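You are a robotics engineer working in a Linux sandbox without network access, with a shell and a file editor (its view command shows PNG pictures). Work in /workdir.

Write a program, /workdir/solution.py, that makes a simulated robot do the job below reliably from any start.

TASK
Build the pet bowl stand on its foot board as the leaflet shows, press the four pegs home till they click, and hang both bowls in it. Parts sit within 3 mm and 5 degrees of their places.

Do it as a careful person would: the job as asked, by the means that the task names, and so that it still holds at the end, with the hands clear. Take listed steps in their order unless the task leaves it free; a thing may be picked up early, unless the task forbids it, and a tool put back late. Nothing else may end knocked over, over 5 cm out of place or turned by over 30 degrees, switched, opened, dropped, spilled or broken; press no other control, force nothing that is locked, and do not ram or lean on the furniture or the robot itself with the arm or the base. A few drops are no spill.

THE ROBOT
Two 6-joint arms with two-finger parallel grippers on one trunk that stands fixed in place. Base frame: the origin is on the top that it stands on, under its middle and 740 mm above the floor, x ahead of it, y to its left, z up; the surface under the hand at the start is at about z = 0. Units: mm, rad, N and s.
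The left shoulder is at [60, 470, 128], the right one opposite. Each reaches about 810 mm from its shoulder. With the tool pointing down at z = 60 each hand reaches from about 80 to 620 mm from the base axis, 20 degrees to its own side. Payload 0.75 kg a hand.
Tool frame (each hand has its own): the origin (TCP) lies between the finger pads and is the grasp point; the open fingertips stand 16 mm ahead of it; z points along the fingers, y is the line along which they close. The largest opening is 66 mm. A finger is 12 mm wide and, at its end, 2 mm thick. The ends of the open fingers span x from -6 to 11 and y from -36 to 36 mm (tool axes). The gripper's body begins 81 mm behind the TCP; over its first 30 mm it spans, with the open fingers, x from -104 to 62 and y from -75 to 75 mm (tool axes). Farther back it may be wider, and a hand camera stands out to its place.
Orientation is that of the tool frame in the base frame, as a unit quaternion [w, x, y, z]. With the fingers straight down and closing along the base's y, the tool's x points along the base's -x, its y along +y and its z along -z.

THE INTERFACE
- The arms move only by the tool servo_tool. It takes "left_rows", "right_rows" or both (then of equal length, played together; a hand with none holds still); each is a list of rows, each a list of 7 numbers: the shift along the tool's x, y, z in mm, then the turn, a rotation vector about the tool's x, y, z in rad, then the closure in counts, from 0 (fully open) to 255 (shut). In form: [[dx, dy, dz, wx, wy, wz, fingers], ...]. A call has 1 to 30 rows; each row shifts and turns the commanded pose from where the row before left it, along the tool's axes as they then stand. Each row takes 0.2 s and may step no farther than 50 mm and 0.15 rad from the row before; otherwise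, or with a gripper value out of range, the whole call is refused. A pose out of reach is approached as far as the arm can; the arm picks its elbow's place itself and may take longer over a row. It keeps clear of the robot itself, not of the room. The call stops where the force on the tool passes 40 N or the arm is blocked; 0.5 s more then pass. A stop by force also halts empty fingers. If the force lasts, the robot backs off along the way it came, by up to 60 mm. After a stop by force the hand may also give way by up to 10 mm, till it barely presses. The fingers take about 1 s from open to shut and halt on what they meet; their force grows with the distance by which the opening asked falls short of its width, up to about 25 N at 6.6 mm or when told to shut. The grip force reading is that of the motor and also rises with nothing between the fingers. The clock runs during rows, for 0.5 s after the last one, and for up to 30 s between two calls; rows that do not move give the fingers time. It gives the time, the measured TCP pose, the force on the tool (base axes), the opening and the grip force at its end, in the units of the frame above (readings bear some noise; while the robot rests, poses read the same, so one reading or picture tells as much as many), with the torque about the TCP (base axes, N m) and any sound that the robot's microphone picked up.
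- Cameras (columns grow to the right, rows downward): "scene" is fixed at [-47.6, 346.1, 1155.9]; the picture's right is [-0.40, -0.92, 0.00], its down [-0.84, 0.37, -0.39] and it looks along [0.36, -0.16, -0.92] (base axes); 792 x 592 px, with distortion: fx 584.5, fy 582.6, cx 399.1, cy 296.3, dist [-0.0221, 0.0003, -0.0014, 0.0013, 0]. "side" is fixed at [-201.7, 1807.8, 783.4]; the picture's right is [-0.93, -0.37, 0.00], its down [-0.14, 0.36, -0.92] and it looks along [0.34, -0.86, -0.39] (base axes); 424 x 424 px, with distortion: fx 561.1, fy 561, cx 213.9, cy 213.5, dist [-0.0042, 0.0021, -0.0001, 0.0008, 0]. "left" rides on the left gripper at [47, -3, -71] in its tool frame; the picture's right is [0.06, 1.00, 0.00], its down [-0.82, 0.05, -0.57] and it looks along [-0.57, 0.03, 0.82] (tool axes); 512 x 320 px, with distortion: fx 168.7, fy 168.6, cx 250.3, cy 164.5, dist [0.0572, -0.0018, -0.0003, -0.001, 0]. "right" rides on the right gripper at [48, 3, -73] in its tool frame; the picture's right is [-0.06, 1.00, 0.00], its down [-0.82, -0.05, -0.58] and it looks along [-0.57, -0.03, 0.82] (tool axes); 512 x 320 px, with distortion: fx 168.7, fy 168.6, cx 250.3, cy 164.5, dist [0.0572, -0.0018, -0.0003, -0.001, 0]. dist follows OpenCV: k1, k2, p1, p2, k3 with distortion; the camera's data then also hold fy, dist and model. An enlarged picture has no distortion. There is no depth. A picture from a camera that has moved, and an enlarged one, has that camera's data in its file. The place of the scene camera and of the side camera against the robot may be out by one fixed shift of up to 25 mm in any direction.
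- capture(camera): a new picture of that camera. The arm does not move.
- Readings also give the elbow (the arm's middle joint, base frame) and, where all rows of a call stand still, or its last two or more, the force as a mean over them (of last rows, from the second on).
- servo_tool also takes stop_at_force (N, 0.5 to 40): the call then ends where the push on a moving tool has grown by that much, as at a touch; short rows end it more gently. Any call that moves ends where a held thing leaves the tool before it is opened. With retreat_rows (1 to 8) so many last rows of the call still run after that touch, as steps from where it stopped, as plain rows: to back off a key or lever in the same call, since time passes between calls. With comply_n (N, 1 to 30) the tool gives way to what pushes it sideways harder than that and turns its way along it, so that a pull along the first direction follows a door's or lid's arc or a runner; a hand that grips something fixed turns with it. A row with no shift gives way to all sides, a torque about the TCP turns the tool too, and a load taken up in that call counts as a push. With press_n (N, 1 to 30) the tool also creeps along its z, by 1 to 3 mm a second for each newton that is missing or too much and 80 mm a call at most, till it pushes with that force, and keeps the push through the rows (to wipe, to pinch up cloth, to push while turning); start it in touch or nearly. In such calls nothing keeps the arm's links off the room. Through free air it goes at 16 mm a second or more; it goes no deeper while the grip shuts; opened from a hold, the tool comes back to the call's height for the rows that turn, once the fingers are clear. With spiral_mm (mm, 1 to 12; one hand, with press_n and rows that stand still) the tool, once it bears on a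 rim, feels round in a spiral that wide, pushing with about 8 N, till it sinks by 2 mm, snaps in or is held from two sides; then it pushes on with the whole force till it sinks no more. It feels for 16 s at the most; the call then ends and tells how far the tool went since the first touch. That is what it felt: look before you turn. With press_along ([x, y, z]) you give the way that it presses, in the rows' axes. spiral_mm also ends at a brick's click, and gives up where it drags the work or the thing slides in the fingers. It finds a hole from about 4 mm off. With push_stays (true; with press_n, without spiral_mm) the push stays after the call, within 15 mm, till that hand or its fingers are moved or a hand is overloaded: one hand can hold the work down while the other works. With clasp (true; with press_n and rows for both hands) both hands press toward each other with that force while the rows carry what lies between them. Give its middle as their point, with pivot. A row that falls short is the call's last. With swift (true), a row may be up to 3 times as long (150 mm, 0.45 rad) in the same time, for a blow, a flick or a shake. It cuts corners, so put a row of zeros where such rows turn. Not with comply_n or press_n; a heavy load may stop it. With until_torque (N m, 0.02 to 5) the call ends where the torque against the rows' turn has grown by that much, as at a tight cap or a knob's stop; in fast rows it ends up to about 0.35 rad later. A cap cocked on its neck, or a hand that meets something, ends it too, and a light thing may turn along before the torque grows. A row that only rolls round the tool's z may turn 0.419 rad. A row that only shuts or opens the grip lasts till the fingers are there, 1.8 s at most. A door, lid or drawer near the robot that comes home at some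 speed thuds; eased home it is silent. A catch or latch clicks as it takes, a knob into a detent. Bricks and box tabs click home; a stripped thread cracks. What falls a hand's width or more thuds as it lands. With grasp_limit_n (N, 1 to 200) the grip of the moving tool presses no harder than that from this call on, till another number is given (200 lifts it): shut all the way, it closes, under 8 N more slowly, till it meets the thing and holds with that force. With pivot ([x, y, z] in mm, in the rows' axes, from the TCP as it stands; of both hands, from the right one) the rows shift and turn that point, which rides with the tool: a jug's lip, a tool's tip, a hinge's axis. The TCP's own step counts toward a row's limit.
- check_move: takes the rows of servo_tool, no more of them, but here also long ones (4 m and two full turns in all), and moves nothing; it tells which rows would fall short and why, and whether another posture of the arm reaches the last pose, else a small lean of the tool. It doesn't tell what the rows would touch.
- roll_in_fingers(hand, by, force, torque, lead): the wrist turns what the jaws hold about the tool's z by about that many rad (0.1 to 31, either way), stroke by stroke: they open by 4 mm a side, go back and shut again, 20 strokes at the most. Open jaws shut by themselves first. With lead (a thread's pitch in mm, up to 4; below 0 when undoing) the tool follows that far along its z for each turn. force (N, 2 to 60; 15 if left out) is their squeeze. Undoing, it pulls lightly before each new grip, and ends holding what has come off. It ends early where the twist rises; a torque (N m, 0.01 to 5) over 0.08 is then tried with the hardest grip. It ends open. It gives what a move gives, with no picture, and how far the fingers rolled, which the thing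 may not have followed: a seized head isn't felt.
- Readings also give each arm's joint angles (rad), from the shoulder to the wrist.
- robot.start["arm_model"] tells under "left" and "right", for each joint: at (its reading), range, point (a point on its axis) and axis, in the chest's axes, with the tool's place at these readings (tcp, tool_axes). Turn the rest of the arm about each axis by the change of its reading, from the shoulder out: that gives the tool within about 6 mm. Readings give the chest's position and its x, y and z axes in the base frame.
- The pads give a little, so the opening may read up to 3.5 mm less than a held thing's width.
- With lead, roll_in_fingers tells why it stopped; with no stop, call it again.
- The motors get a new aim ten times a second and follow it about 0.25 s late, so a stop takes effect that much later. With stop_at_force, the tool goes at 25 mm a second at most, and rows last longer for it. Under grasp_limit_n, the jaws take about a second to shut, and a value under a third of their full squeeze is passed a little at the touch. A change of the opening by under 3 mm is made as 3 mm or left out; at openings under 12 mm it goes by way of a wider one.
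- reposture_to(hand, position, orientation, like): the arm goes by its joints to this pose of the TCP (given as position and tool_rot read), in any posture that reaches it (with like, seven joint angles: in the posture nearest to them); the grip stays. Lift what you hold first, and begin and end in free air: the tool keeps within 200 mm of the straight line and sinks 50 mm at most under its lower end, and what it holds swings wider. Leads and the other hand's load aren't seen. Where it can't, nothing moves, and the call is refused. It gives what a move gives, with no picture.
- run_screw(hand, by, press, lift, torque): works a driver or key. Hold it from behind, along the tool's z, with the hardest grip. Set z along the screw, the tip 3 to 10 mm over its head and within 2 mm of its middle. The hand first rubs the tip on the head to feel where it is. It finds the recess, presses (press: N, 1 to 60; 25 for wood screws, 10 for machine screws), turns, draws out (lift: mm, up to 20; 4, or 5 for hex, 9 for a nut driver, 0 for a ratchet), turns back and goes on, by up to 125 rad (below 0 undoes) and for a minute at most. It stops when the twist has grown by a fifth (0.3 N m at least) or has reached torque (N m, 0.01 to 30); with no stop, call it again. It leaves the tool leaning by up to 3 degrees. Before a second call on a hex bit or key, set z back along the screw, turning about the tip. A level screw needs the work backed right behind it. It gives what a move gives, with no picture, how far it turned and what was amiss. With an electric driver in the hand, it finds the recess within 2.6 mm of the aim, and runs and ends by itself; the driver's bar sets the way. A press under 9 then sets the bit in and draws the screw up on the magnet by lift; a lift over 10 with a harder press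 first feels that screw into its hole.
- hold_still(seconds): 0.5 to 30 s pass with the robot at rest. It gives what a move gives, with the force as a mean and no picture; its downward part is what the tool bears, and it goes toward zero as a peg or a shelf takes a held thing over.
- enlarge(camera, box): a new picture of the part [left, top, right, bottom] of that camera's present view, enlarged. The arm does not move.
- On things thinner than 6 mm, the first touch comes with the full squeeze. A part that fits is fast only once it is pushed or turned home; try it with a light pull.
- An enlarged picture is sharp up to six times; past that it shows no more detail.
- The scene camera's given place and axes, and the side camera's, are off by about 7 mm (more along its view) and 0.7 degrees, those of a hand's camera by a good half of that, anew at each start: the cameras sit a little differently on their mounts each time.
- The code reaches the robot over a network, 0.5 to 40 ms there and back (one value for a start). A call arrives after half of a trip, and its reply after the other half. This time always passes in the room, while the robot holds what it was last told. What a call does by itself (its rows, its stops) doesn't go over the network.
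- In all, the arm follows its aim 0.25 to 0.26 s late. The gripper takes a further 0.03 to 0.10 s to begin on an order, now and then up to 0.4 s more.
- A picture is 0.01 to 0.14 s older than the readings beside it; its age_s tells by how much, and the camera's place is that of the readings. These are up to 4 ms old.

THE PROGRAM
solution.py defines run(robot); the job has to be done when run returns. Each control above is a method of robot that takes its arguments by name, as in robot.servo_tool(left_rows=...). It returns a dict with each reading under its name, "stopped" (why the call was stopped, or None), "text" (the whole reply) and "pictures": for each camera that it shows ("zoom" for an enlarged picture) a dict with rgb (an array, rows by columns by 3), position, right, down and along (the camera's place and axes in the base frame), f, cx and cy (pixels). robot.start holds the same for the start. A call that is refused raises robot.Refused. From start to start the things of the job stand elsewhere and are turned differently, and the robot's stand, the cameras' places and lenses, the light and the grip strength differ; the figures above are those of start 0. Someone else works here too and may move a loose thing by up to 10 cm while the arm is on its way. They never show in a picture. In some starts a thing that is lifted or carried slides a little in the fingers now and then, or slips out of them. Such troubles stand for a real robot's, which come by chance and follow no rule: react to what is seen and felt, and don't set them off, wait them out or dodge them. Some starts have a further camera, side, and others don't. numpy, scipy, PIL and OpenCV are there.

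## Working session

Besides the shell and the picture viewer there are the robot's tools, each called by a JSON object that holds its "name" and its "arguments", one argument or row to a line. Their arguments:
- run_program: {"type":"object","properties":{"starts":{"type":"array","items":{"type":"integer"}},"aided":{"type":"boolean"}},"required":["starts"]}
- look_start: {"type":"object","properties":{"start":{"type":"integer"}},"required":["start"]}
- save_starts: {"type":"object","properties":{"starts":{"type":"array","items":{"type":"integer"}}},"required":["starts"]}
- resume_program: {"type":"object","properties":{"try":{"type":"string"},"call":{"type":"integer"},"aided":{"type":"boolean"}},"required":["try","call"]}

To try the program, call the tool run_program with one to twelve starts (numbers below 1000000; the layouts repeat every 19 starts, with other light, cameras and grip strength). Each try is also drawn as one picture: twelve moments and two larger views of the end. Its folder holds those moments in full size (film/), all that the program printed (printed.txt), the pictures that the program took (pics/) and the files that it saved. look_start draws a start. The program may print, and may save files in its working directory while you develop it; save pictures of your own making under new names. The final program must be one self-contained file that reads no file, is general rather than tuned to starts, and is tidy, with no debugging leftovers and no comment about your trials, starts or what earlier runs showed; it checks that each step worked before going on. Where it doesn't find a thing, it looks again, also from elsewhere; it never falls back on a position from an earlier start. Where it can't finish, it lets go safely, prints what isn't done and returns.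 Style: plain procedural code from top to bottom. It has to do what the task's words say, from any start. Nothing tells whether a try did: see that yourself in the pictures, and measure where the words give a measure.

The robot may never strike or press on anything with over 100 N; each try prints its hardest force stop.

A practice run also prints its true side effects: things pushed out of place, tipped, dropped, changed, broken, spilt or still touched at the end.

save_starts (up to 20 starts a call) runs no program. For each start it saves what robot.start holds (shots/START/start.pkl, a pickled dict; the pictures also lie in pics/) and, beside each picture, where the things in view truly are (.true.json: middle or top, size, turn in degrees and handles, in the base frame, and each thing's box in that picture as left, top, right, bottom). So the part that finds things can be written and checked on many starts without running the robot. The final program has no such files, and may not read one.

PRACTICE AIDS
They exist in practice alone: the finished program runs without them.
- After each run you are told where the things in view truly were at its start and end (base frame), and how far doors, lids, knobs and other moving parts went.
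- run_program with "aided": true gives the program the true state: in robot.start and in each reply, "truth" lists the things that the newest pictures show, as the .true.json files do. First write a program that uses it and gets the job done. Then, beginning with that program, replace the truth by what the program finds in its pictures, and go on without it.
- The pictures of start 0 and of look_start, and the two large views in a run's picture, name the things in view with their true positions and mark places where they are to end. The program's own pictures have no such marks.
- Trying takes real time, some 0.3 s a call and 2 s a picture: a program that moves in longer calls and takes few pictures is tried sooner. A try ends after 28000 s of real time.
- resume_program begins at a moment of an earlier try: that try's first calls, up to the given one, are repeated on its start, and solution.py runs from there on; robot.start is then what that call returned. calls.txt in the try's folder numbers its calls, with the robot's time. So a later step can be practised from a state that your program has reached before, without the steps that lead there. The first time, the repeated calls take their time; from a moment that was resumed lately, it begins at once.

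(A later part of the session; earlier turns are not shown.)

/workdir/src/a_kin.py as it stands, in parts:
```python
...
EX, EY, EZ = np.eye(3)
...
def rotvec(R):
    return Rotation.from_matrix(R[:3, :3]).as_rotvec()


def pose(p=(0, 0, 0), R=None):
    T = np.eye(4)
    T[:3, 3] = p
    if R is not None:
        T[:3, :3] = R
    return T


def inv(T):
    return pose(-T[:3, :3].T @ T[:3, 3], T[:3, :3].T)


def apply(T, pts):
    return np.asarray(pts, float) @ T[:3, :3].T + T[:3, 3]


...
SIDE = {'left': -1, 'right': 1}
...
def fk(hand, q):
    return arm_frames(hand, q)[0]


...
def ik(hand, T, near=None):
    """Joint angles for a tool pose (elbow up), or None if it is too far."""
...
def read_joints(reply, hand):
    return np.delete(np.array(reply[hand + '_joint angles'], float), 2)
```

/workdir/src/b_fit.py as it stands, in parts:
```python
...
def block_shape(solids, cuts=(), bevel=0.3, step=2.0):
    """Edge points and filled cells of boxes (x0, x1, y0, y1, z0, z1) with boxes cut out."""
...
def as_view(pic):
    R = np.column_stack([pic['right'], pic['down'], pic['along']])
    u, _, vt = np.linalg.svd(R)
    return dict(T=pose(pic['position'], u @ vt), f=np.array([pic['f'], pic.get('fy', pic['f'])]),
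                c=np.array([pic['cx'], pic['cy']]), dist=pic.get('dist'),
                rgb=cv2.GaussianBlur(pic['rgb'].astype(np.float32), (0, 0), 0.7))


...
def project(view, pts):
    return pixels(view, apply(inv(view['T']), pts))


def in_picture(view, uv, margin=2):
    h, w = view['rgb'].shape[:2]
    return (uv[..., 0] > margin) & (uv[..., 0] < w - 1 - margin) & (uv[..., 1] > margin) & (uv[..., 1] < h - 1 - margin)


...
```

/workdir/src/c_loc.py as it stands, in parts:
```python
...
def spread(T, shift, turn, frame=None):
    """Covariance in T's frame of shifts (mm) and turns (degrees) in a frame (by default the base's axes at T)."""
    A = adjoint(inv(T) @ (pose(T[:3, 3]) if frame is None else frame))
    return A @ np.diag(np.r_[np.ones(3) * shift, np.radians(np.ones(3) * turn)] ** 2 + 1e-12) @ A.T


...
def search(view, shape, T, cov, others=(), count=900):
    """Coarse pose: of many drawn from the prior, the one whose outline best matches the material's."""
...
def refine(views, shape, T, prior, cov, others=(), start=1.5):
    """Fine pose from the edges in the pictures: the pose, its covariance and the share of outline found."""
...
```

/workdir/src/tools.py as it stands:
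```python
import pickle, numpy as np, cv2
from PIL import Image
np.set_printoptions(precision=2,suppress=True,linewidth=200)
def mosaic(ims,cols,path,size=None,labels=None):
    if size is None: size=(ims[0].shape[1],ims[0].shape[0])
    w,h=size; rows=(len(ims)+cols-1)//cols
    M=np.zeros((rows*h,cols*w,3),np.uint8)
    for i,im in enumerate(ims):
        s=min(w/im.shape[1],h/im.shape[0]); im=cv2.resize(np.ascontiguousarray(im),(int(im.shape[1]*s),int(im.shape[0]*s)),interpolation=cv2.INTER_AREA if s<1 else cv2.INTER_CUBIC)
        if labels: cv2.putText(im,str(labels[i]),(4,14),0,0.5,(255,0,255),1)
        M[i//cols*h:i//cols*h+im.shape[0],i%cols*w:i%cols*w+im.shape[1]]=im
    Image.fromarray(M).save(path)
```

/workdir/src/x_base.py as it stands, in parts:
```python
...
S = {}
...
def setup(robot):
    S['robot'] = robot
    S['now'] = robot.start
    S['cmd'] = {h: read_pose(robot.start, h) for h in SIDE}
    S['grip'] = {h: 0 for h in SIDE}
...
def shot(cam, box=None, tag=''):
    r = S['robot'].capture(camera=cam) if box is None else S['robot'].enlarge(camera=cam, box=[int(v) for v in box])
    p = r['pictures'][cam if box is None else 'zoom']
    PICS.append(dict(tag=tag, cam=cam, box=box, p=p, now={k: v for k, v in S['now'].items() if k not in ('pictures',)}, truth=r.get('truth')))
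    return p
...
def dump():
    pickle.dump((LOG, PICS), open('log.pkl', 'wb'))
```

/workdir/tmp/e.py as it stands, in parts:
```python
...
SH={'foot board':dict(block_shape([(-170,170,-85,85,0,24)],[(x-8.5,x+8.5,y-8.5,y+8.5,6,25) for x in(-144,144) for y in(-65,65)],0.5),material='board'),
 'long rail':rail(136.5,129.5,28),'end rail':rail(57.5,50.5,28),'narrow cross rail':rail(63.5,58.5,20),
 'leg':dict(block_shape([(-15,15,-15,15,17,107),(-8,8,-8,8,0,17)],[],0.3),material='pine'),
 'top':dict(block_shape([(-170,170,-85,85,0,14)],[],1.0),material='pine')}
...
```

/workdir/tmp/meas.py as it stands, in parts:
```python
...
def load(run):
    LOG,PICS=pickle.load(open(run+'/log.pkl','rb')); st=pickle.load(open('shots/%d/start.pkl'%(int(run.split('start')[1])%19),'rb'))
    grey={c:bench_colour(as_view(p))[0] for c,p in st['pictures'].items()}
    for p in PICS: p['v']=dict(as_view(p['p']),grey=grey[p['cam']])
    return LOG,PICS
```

View /workdir/tmp/a.png

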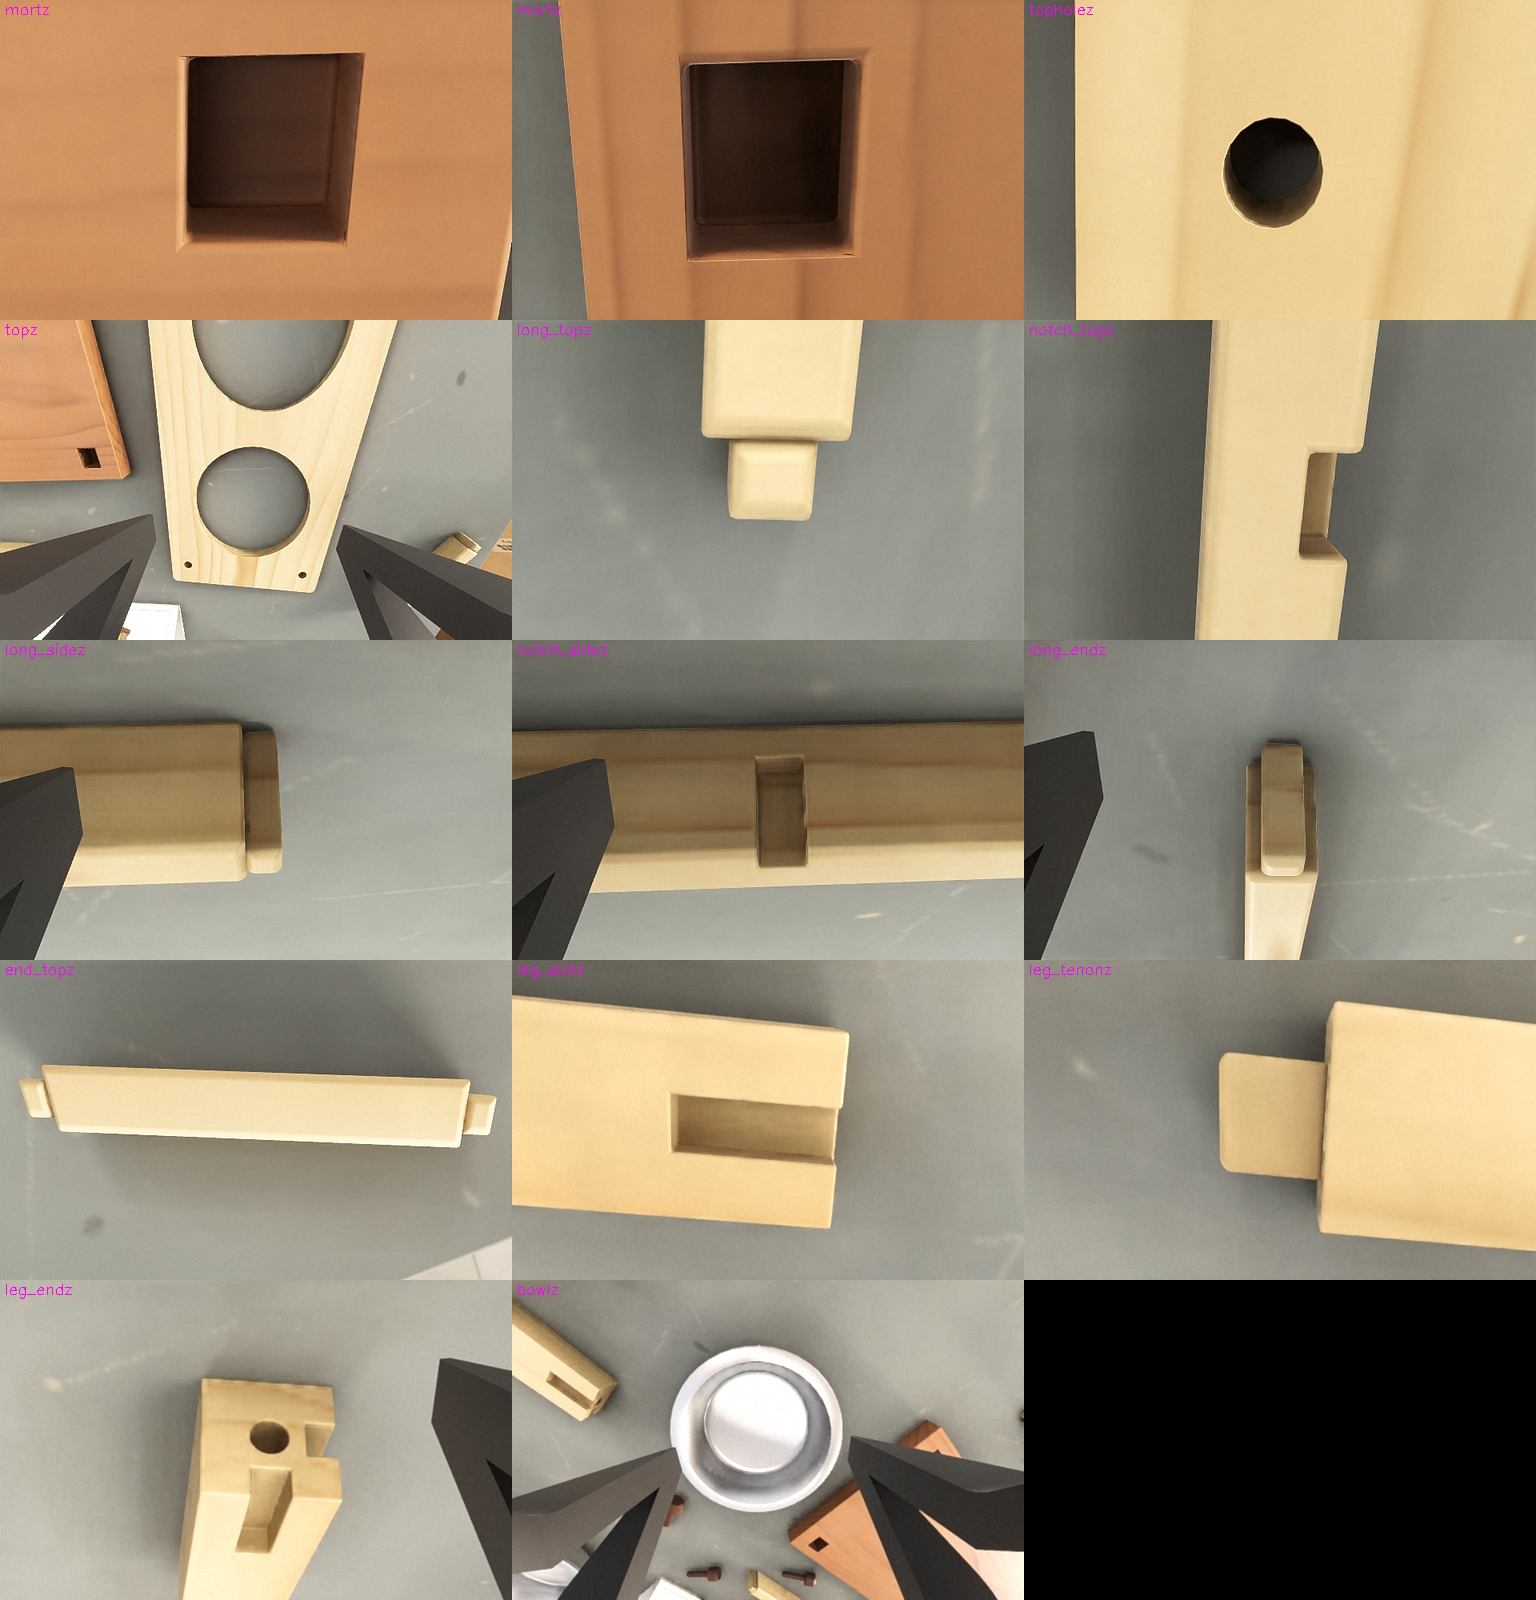

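View /workdir/tmp/b.png

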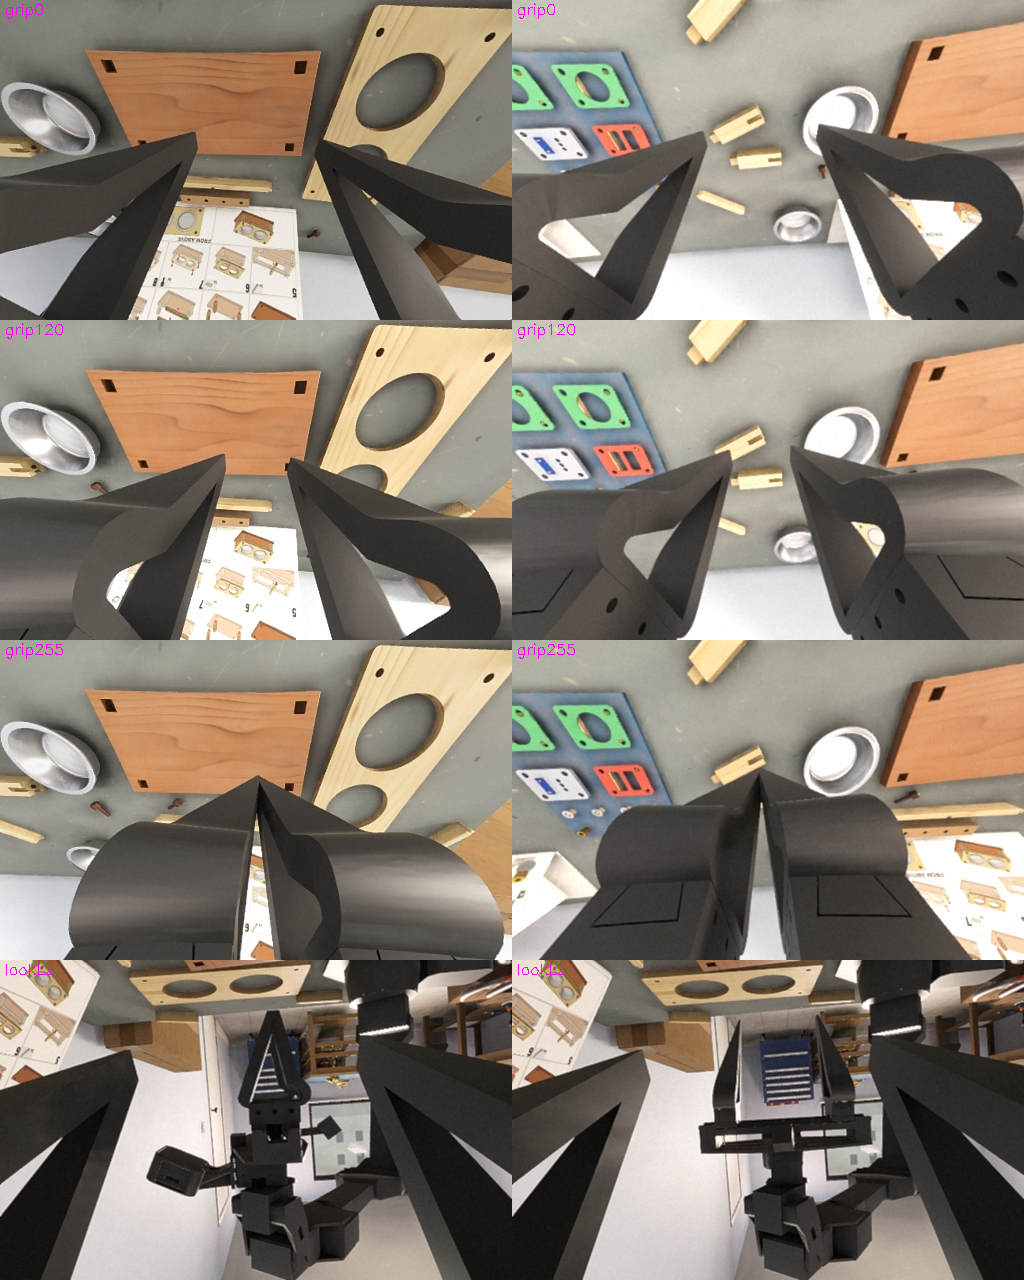

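```bash
cd /workdir; cat > tmp/t.py <<'E'
exec(open('tmp/meas.py').read())
from scipy.signal import find_peaks
exec(open('tmp/e.py').read().split('def aim')[0])
LOG,PICS=load('runs/005_start8')
def prof(v,T,a,b,w,name):
    a,b,w=map(np.array,(a,b,w)); L=np.linalg.norm(b-a); s=np.arange(0,L,0.05)
    P=a+(s/L)[:,None,None]*(b-a)+np.linspace(-1,1,15)[None,:,None]*w
    uv=project(v,apply(T,P)); k=in_picture(v,uv).all(1)
    x=cv2.remap(v['rgb'],uv[...,0].astype('f'),uv[...,1].astype('f'),cv2.INTER_CUBIC).mean(1)
    g=np.linalg.norm(x[2:]-x[:-2],axis=1)*k[1:-1]
    i,_=find_peaks(g,height=max(1.5,g.max()*.08),prominence=max(.8,g.max()*.05)); ax=np.abs(b-a).argmax()
    print('   ',name,' '.join('%.2f(%d)'%(a[ax]+s[j+1],g[j]) for j in i))
def group(tag,n=0):
    i=[i for i,p in enumerate(PICS) if p['tag']==tag][n]; G=[PICS[i]]
    while PICS[i+1]['tag']==tag+'z': i+=1; G.append(PICS[i])
    return G
def fitg(G,sh):
    T=G[0]['T']; T,c,s=refine([p['v'] for p in G],sh,T,T,spread(T,3,1)); print(G[0]['tag'],'%.2f'%s,np.sqrt(np.diag(c))*[1,1,1,57,57,57]); return T
plain=dict(block_shape([(-170,170,-85,85,0,24)],[],0.5),material='board')
for n,sx in((0,-1),(1,1)):
    G=group('mort',n); T=fitg(G,SH['foot board'])
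    for p in G[:]:
        prof(p['v'],T,(sx*144-32,-65,24),(sx*144+32,-65,24),(0,4,0),'x'); prof(p['v'],T,(sx*144,-92,24),(sx*144,-50,24),(4,0,0),'y')
G=group('tophole'); T=fitg(G,SH['top'])
for p in G[1:]:
    prof(p['v'],T,(130,-65,14),(175,-65,14),(0,.5,0),'x'); prof(p['v'],T,(144,-92,14),(144,-50,14),(.5,0,0),'y')
prof(G[2]['v'],T,(100,0,14),(175,0,14),(0,.5,0),'x')
G=group('top'); T=fitg(G,SH['top'])
prof(G[1]['v'],T,(-100,0,14),(175,0,14),(0,.5,0),'x'); prof(G[1]['v'],T,(72,-90,14),(72,90,14),(.5,0,0),'y')
G=group('long_top'); T=fitg(G,SH['long rail'])
prof(G[1]['v'],T,(120,0,28),(140,0,28),(0,1.5,0),'x');prof(G[1]['v'],T,(124,-10,28),(124,10,28),(2,0,0),'ybody');prof(G[1]['v'],T,(133,-10,28),(133,10,28),(1,0,0),'yten')
G=group('notch_top'); T=fitg(G,SH['long rail'])
prof(G[1]['v'],T,(-10,4,28),(10,4,28),(0,1,0),'x');prof(G[1]['v'],T,(0,-10,28),(0,10,28),(2,0,0),'y');prof(G[1]['v'],T,(9,-10,28),(9,10,28),(2,0,0),'y')
G=group('notch_side'); T=fitg(G,SH['long rail'])
prof(G[1]['v'],T,(-10,7,18),(10,7,18),(0,0,3),'x');prof(G[1]['v'],T,(0,7,-5),(0,7,32),(2,0,0),'z')
G=group('long_side'); T=fitg(G,SH['long rail'])
prof(G[1]['v'],T,(133,4,-5),(133,4,32),(1,0,0),'z')
G=group('end_top'); T=fitg(G,SH['end rail'])
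prof(G[1]['v'],T,(-62,0,28),(62,0,28),(0,1.5,0),'x')
G=group('leg_slot'); T=fitg(G,SH['leg']); print(T[2,:3])
up=np.round(T[2,:3]); sd=np.cross(up,EZ); sd=np.abs(sd)
prof(G[1]['v'],T,up*15+EZ*70,up*15+EZ*112,sd*2,'z');prof(G[1]['v'],T,up*15+EZ*95-sd*18,up*15+EZ*95+sd*18,EZ*4,'w');prof(G[1]['v'],T,up*15+EZ*70+sd*10,up*15+EZ*112+sd*10,sd*2,'z')
G=group('leg_tenon'); T=fitg(G,SH['leg'])
prof(G[1]['v'],T,up*8-EZ*5,up*8+EZ*12,sd*2,'z');prof(G[1]['v'],T,up*15+EZ*12,up*15+EZ*22,sd*2,'z');prof(G[1]['v'],T,up*8+EZ*8-sd*18,up*8+EZ*8+sd*18,EZ*4,'w');prof(G[1]['v'],T,up*15+EZ*28-sd*18,up*15+EZ*28+sd*18,EZ*4,'w')
G=group('leg_end'); T=fitg(G,SH['leg'])
for e,f in((EX,EY),(EY,EX)): prof(G[1]['v'],T,EZ*107-e*18,EZ*107+e*18,f*.5,'end')
E
python3 tmp/t.py
```

```text
mort 0.80 [0.07 0.06 0.29 0.12 0.12 0.03]
    x -170.00(17) -168.75(4) -152.40(14) -150.25(2) -135.50(24) -133.90(4)
    y -85.00(13) -80.80(2) -73.80(25) -73.65(25) -73.50(25) -57.40(6) -56.70(20) -55.20(2)
    x -152.65(56) -152.25(7) -150.35(10) -150.05(6) -135.45(74) -134.70(11)
    y -73.55(120) -56.40(23)
    x -169.95(40) -169.30(15) -152.55(26) -135.40(50) -134.55(14)
    y -84.90(23) -73.60(43) -60.10(4) -56.50(22) -56.25(22)
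mort 0.98 [0.13 0.15 0.8  0.26 0.29 0.09]
    x 135.35(18) 149.15(2) 151.95(11) 152.45(10) 169.45(7)
    y -84.95(7) -82.00(2) -73.95(12) -73.30(11) -58.25(7) -56.45(13)
    x 134.50(11) 135.30(37) 135.45(115) 149.45(10) 151.90(19) 152.65(27) 152.80(25)
    y -84.85(47) -73.70(64) -73.50(14) -72.80(28) -72.35(7) -72.10(7) -58.00(23) -56.65(15) -56.20(22)
    x 134.60(9) 135.45(39) 149.40(5) 151.90(18) 169.80(12)
    y -84.90(16) -81.60(3) -73.80(26) -72.80(16) -72.25(2) -58.05(14) -56.30(24)
tophole 0.97 [0.3  0.51 2.14 0.41 0.64 0.16]
    x 139.75(160) 149.25(95)
    y -84.75(114) -70.55(22) -70.35(120) -60.85(108)
    x 139.75(63) 146.65(5) 149.25(38) 169.70(26)
    y -85.40(5) -84.85(40) -70.40(47) -69.75(10) -61.80(12) -60.95(39)
    x 169.00(4) 169.60(29)
top 1.00 [0.24 0.06 0.11 0.17 0.09 0.03]
    x -17.40(1) -13.35(18) -12.65(9) -11.95(1) 12.00(1) 12.55(2) 14.10(19) 15.50(3) 16.55(2) 31.00(1) 118.15(2) 120.75(3) 122.05(3) 126.75(2) 169.00(6)
    y -86.40(2) -84.60(13) -82.65(1) -58.75(1) -55.80(2) -52.80(14) -51.10(3) -49.85(2) -48.90(2) -47.90(2) -46.85(2) 49.75(1) 52.75(5) 55.80(8) 55.95(8) 56.15(9) 56.35(11) 56.50(12) 56.70(11) 57.45(5) 66.35(1) 82.25(1) 84.85(10) 86.60(1)
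long_top 1.00 [0.38 1.11 2.25 0.98 0.85 0.45]
    x 128.65(10) 129.40(38) 129.60(33) 130.00(49) 131.60(5) 134.75(4) 136.40(57)
    ybody -7.40(73) -6.25(7) 6.95(78)
    yten -4.60(46) -4.15(22) -3.10(6) 3.95(54)
notch_top 0.91 [2.02 0.07 0.97 0.29 0.74 0.13]
    x -1.65(10) -1.15(77) 5.20(14) 7.35(47) 7.75(11)
    y -7.25(80) -6.80(16) 2.10(63) 4.25(13) 4.65(49) 6.85(13)
    y -7.25(72) -6.80(15) 6.90(81)
notch_side 0.71 [0.69 0.13 0.1  0.22 0.16 0.22]
    x -2.65(15) -2.30(12) -1.85(5) -1.45(4) 2.55(1) 5.20(2) 5.75(13) 6.20(15) 6.60(5) 6.95(1)
    z -0.70(3) 0.50(4) 1.80(6) 7.65(7) 8.35(7) 9.05(4) 10.45(2) 11.60(4) 12.30(2) 29.20(2) 30.80(2) 31.80(25)
long_side 0.79 [0.08 0.47 0.38 0.4  0.18 0.26]
    z -3.65(1) -2.85(10) -2.60(12) -2.35(9) -2.05(5) -1.80(4) -1.55(3) -1.25(3) -0.25(8) 0.55(2) 10.85(1) 11.50(3) 12.25(3) 26.45(3) 27.30(10) 27.55(13) 27.75(13) 27.95(11) 28.15(9) 28.60(3) 29.00(4) 29.20(4) 29.45(5)
end_top 0.98 [0.16 0.45 0.43 0.96 0.9  0.13]
    x -58.70(34) -57.30(7) -53.75(8) -52.25(10) -51.70(38) -50.25(6) 49.90(10) 50.60(24) 51.40(27) 53.20(5) 57.10(12)
leg_slot 0.98 [0.13 0.17 0.06 0.22 0.07 0.55]
[-0.06  1.   -0.01]
    z 78.90(6) 79.40(30) 80.50(18) 105.95(21) 106.40(53)
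    w -14.90(31) -4.50(37) -3.15(6) 3.95(40) 14.40(25) 14.90(50)
    z 106.60(10) 107.05(55)
leg_tenon 0.98 [0.09 0.27 0.05 0.2  0.06 0.5 ]
    z 0.15(44)
    z 16.30(14) 16.70(43)
    w -8.00(37) 7.95(60)
    w -14.95(40) 14.95(67)
leg_end 0.86 [0.1  0.33 0.25 0.22 0.07 0.17]
    end -13.00(8) -12.40(5) -7.95(24) -4.40(41) -4.20(39) 4.15(40) 4.35(41) 14.75(20) 16.25(11)
    end -14.85(15) -4.90(5) -4.15(21) 4.20(47) 7.45(9) 8.20(10)
```

```bash
cd /workdir
cat > tmp/e.py <<'E'
def both(qs):
    q0={h:ik(h,S['cmd'][h],read_joints(S['now'],h)) for h in qs}
    n=1
    while True:
        P={h:[fk(h,q0[h]+(qs[h]-q0[h])*i/n) for i in range(n+1)] for h in qs}
        if all(g[0]<48 and g[1]<8.3 for h in qs for g in map(gap,P[h],P[h][1:])): break
        n+=1
    for i in range(1,n+1,30):
        rows={}
        for h in qs:
            rows[h+'_rows']=[]
            for T in P[h][i:i+30]:
                D=inv(S['cmd'][h])@T; S['cmd'][h]=T
                rows[h+'_rows'].append([*map(float,D[:3,3]),*map(float,rotvec(D)),0])
        S['now']=S['robot'].servo_tool(**rows)
        if S['now']['stopped']: print(S['now']['stopped'])
def run(robot):
    setup(robot)
    up={h:ik(h,pose(S['cmd'][h][:3,3]*[1,1,0]+[0,0,280],S['cmd'][h][:3,:3])) for h in SIDE}
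    both(up)
    q=np.array([-1.75,0.45,1.05,0,1.64,0])
    both({'left':q,'right':q})
    p=shot('scene',tag='scene'); v=as_view(p)
    g=np.stack(np.meshgrid(np.arange(30,760,20.),np.arange(-560,790,20.),[0.]),-1).reshape(-1,3)
    uv=project(v,g); uv=uv[in_picture(v,uv)]
    lo,hi=uv.min(0),uv.max(0); k=2.4; size=np.array([792,592])/k
    n=np.ceil((hi-lo)/(size-12)).astype(int)
    for x in np.linspace(lo[0],hi[0]-size[0],n[0]):
        for y in np.linspace(lo[1],hi[1]-size[1],n[1]):
            if ((uv>[x,y])&(uv<[x,y]+size)).all(1).any(): shot('scene',(x,y,x+size[0],y+size[1]),'tile')
    dump()
E
cat src/a_kin.py src/b_fit.py src/c_loc.py src/x_base.py tmp/e.py > solution.py
```

```text
(no output)
```

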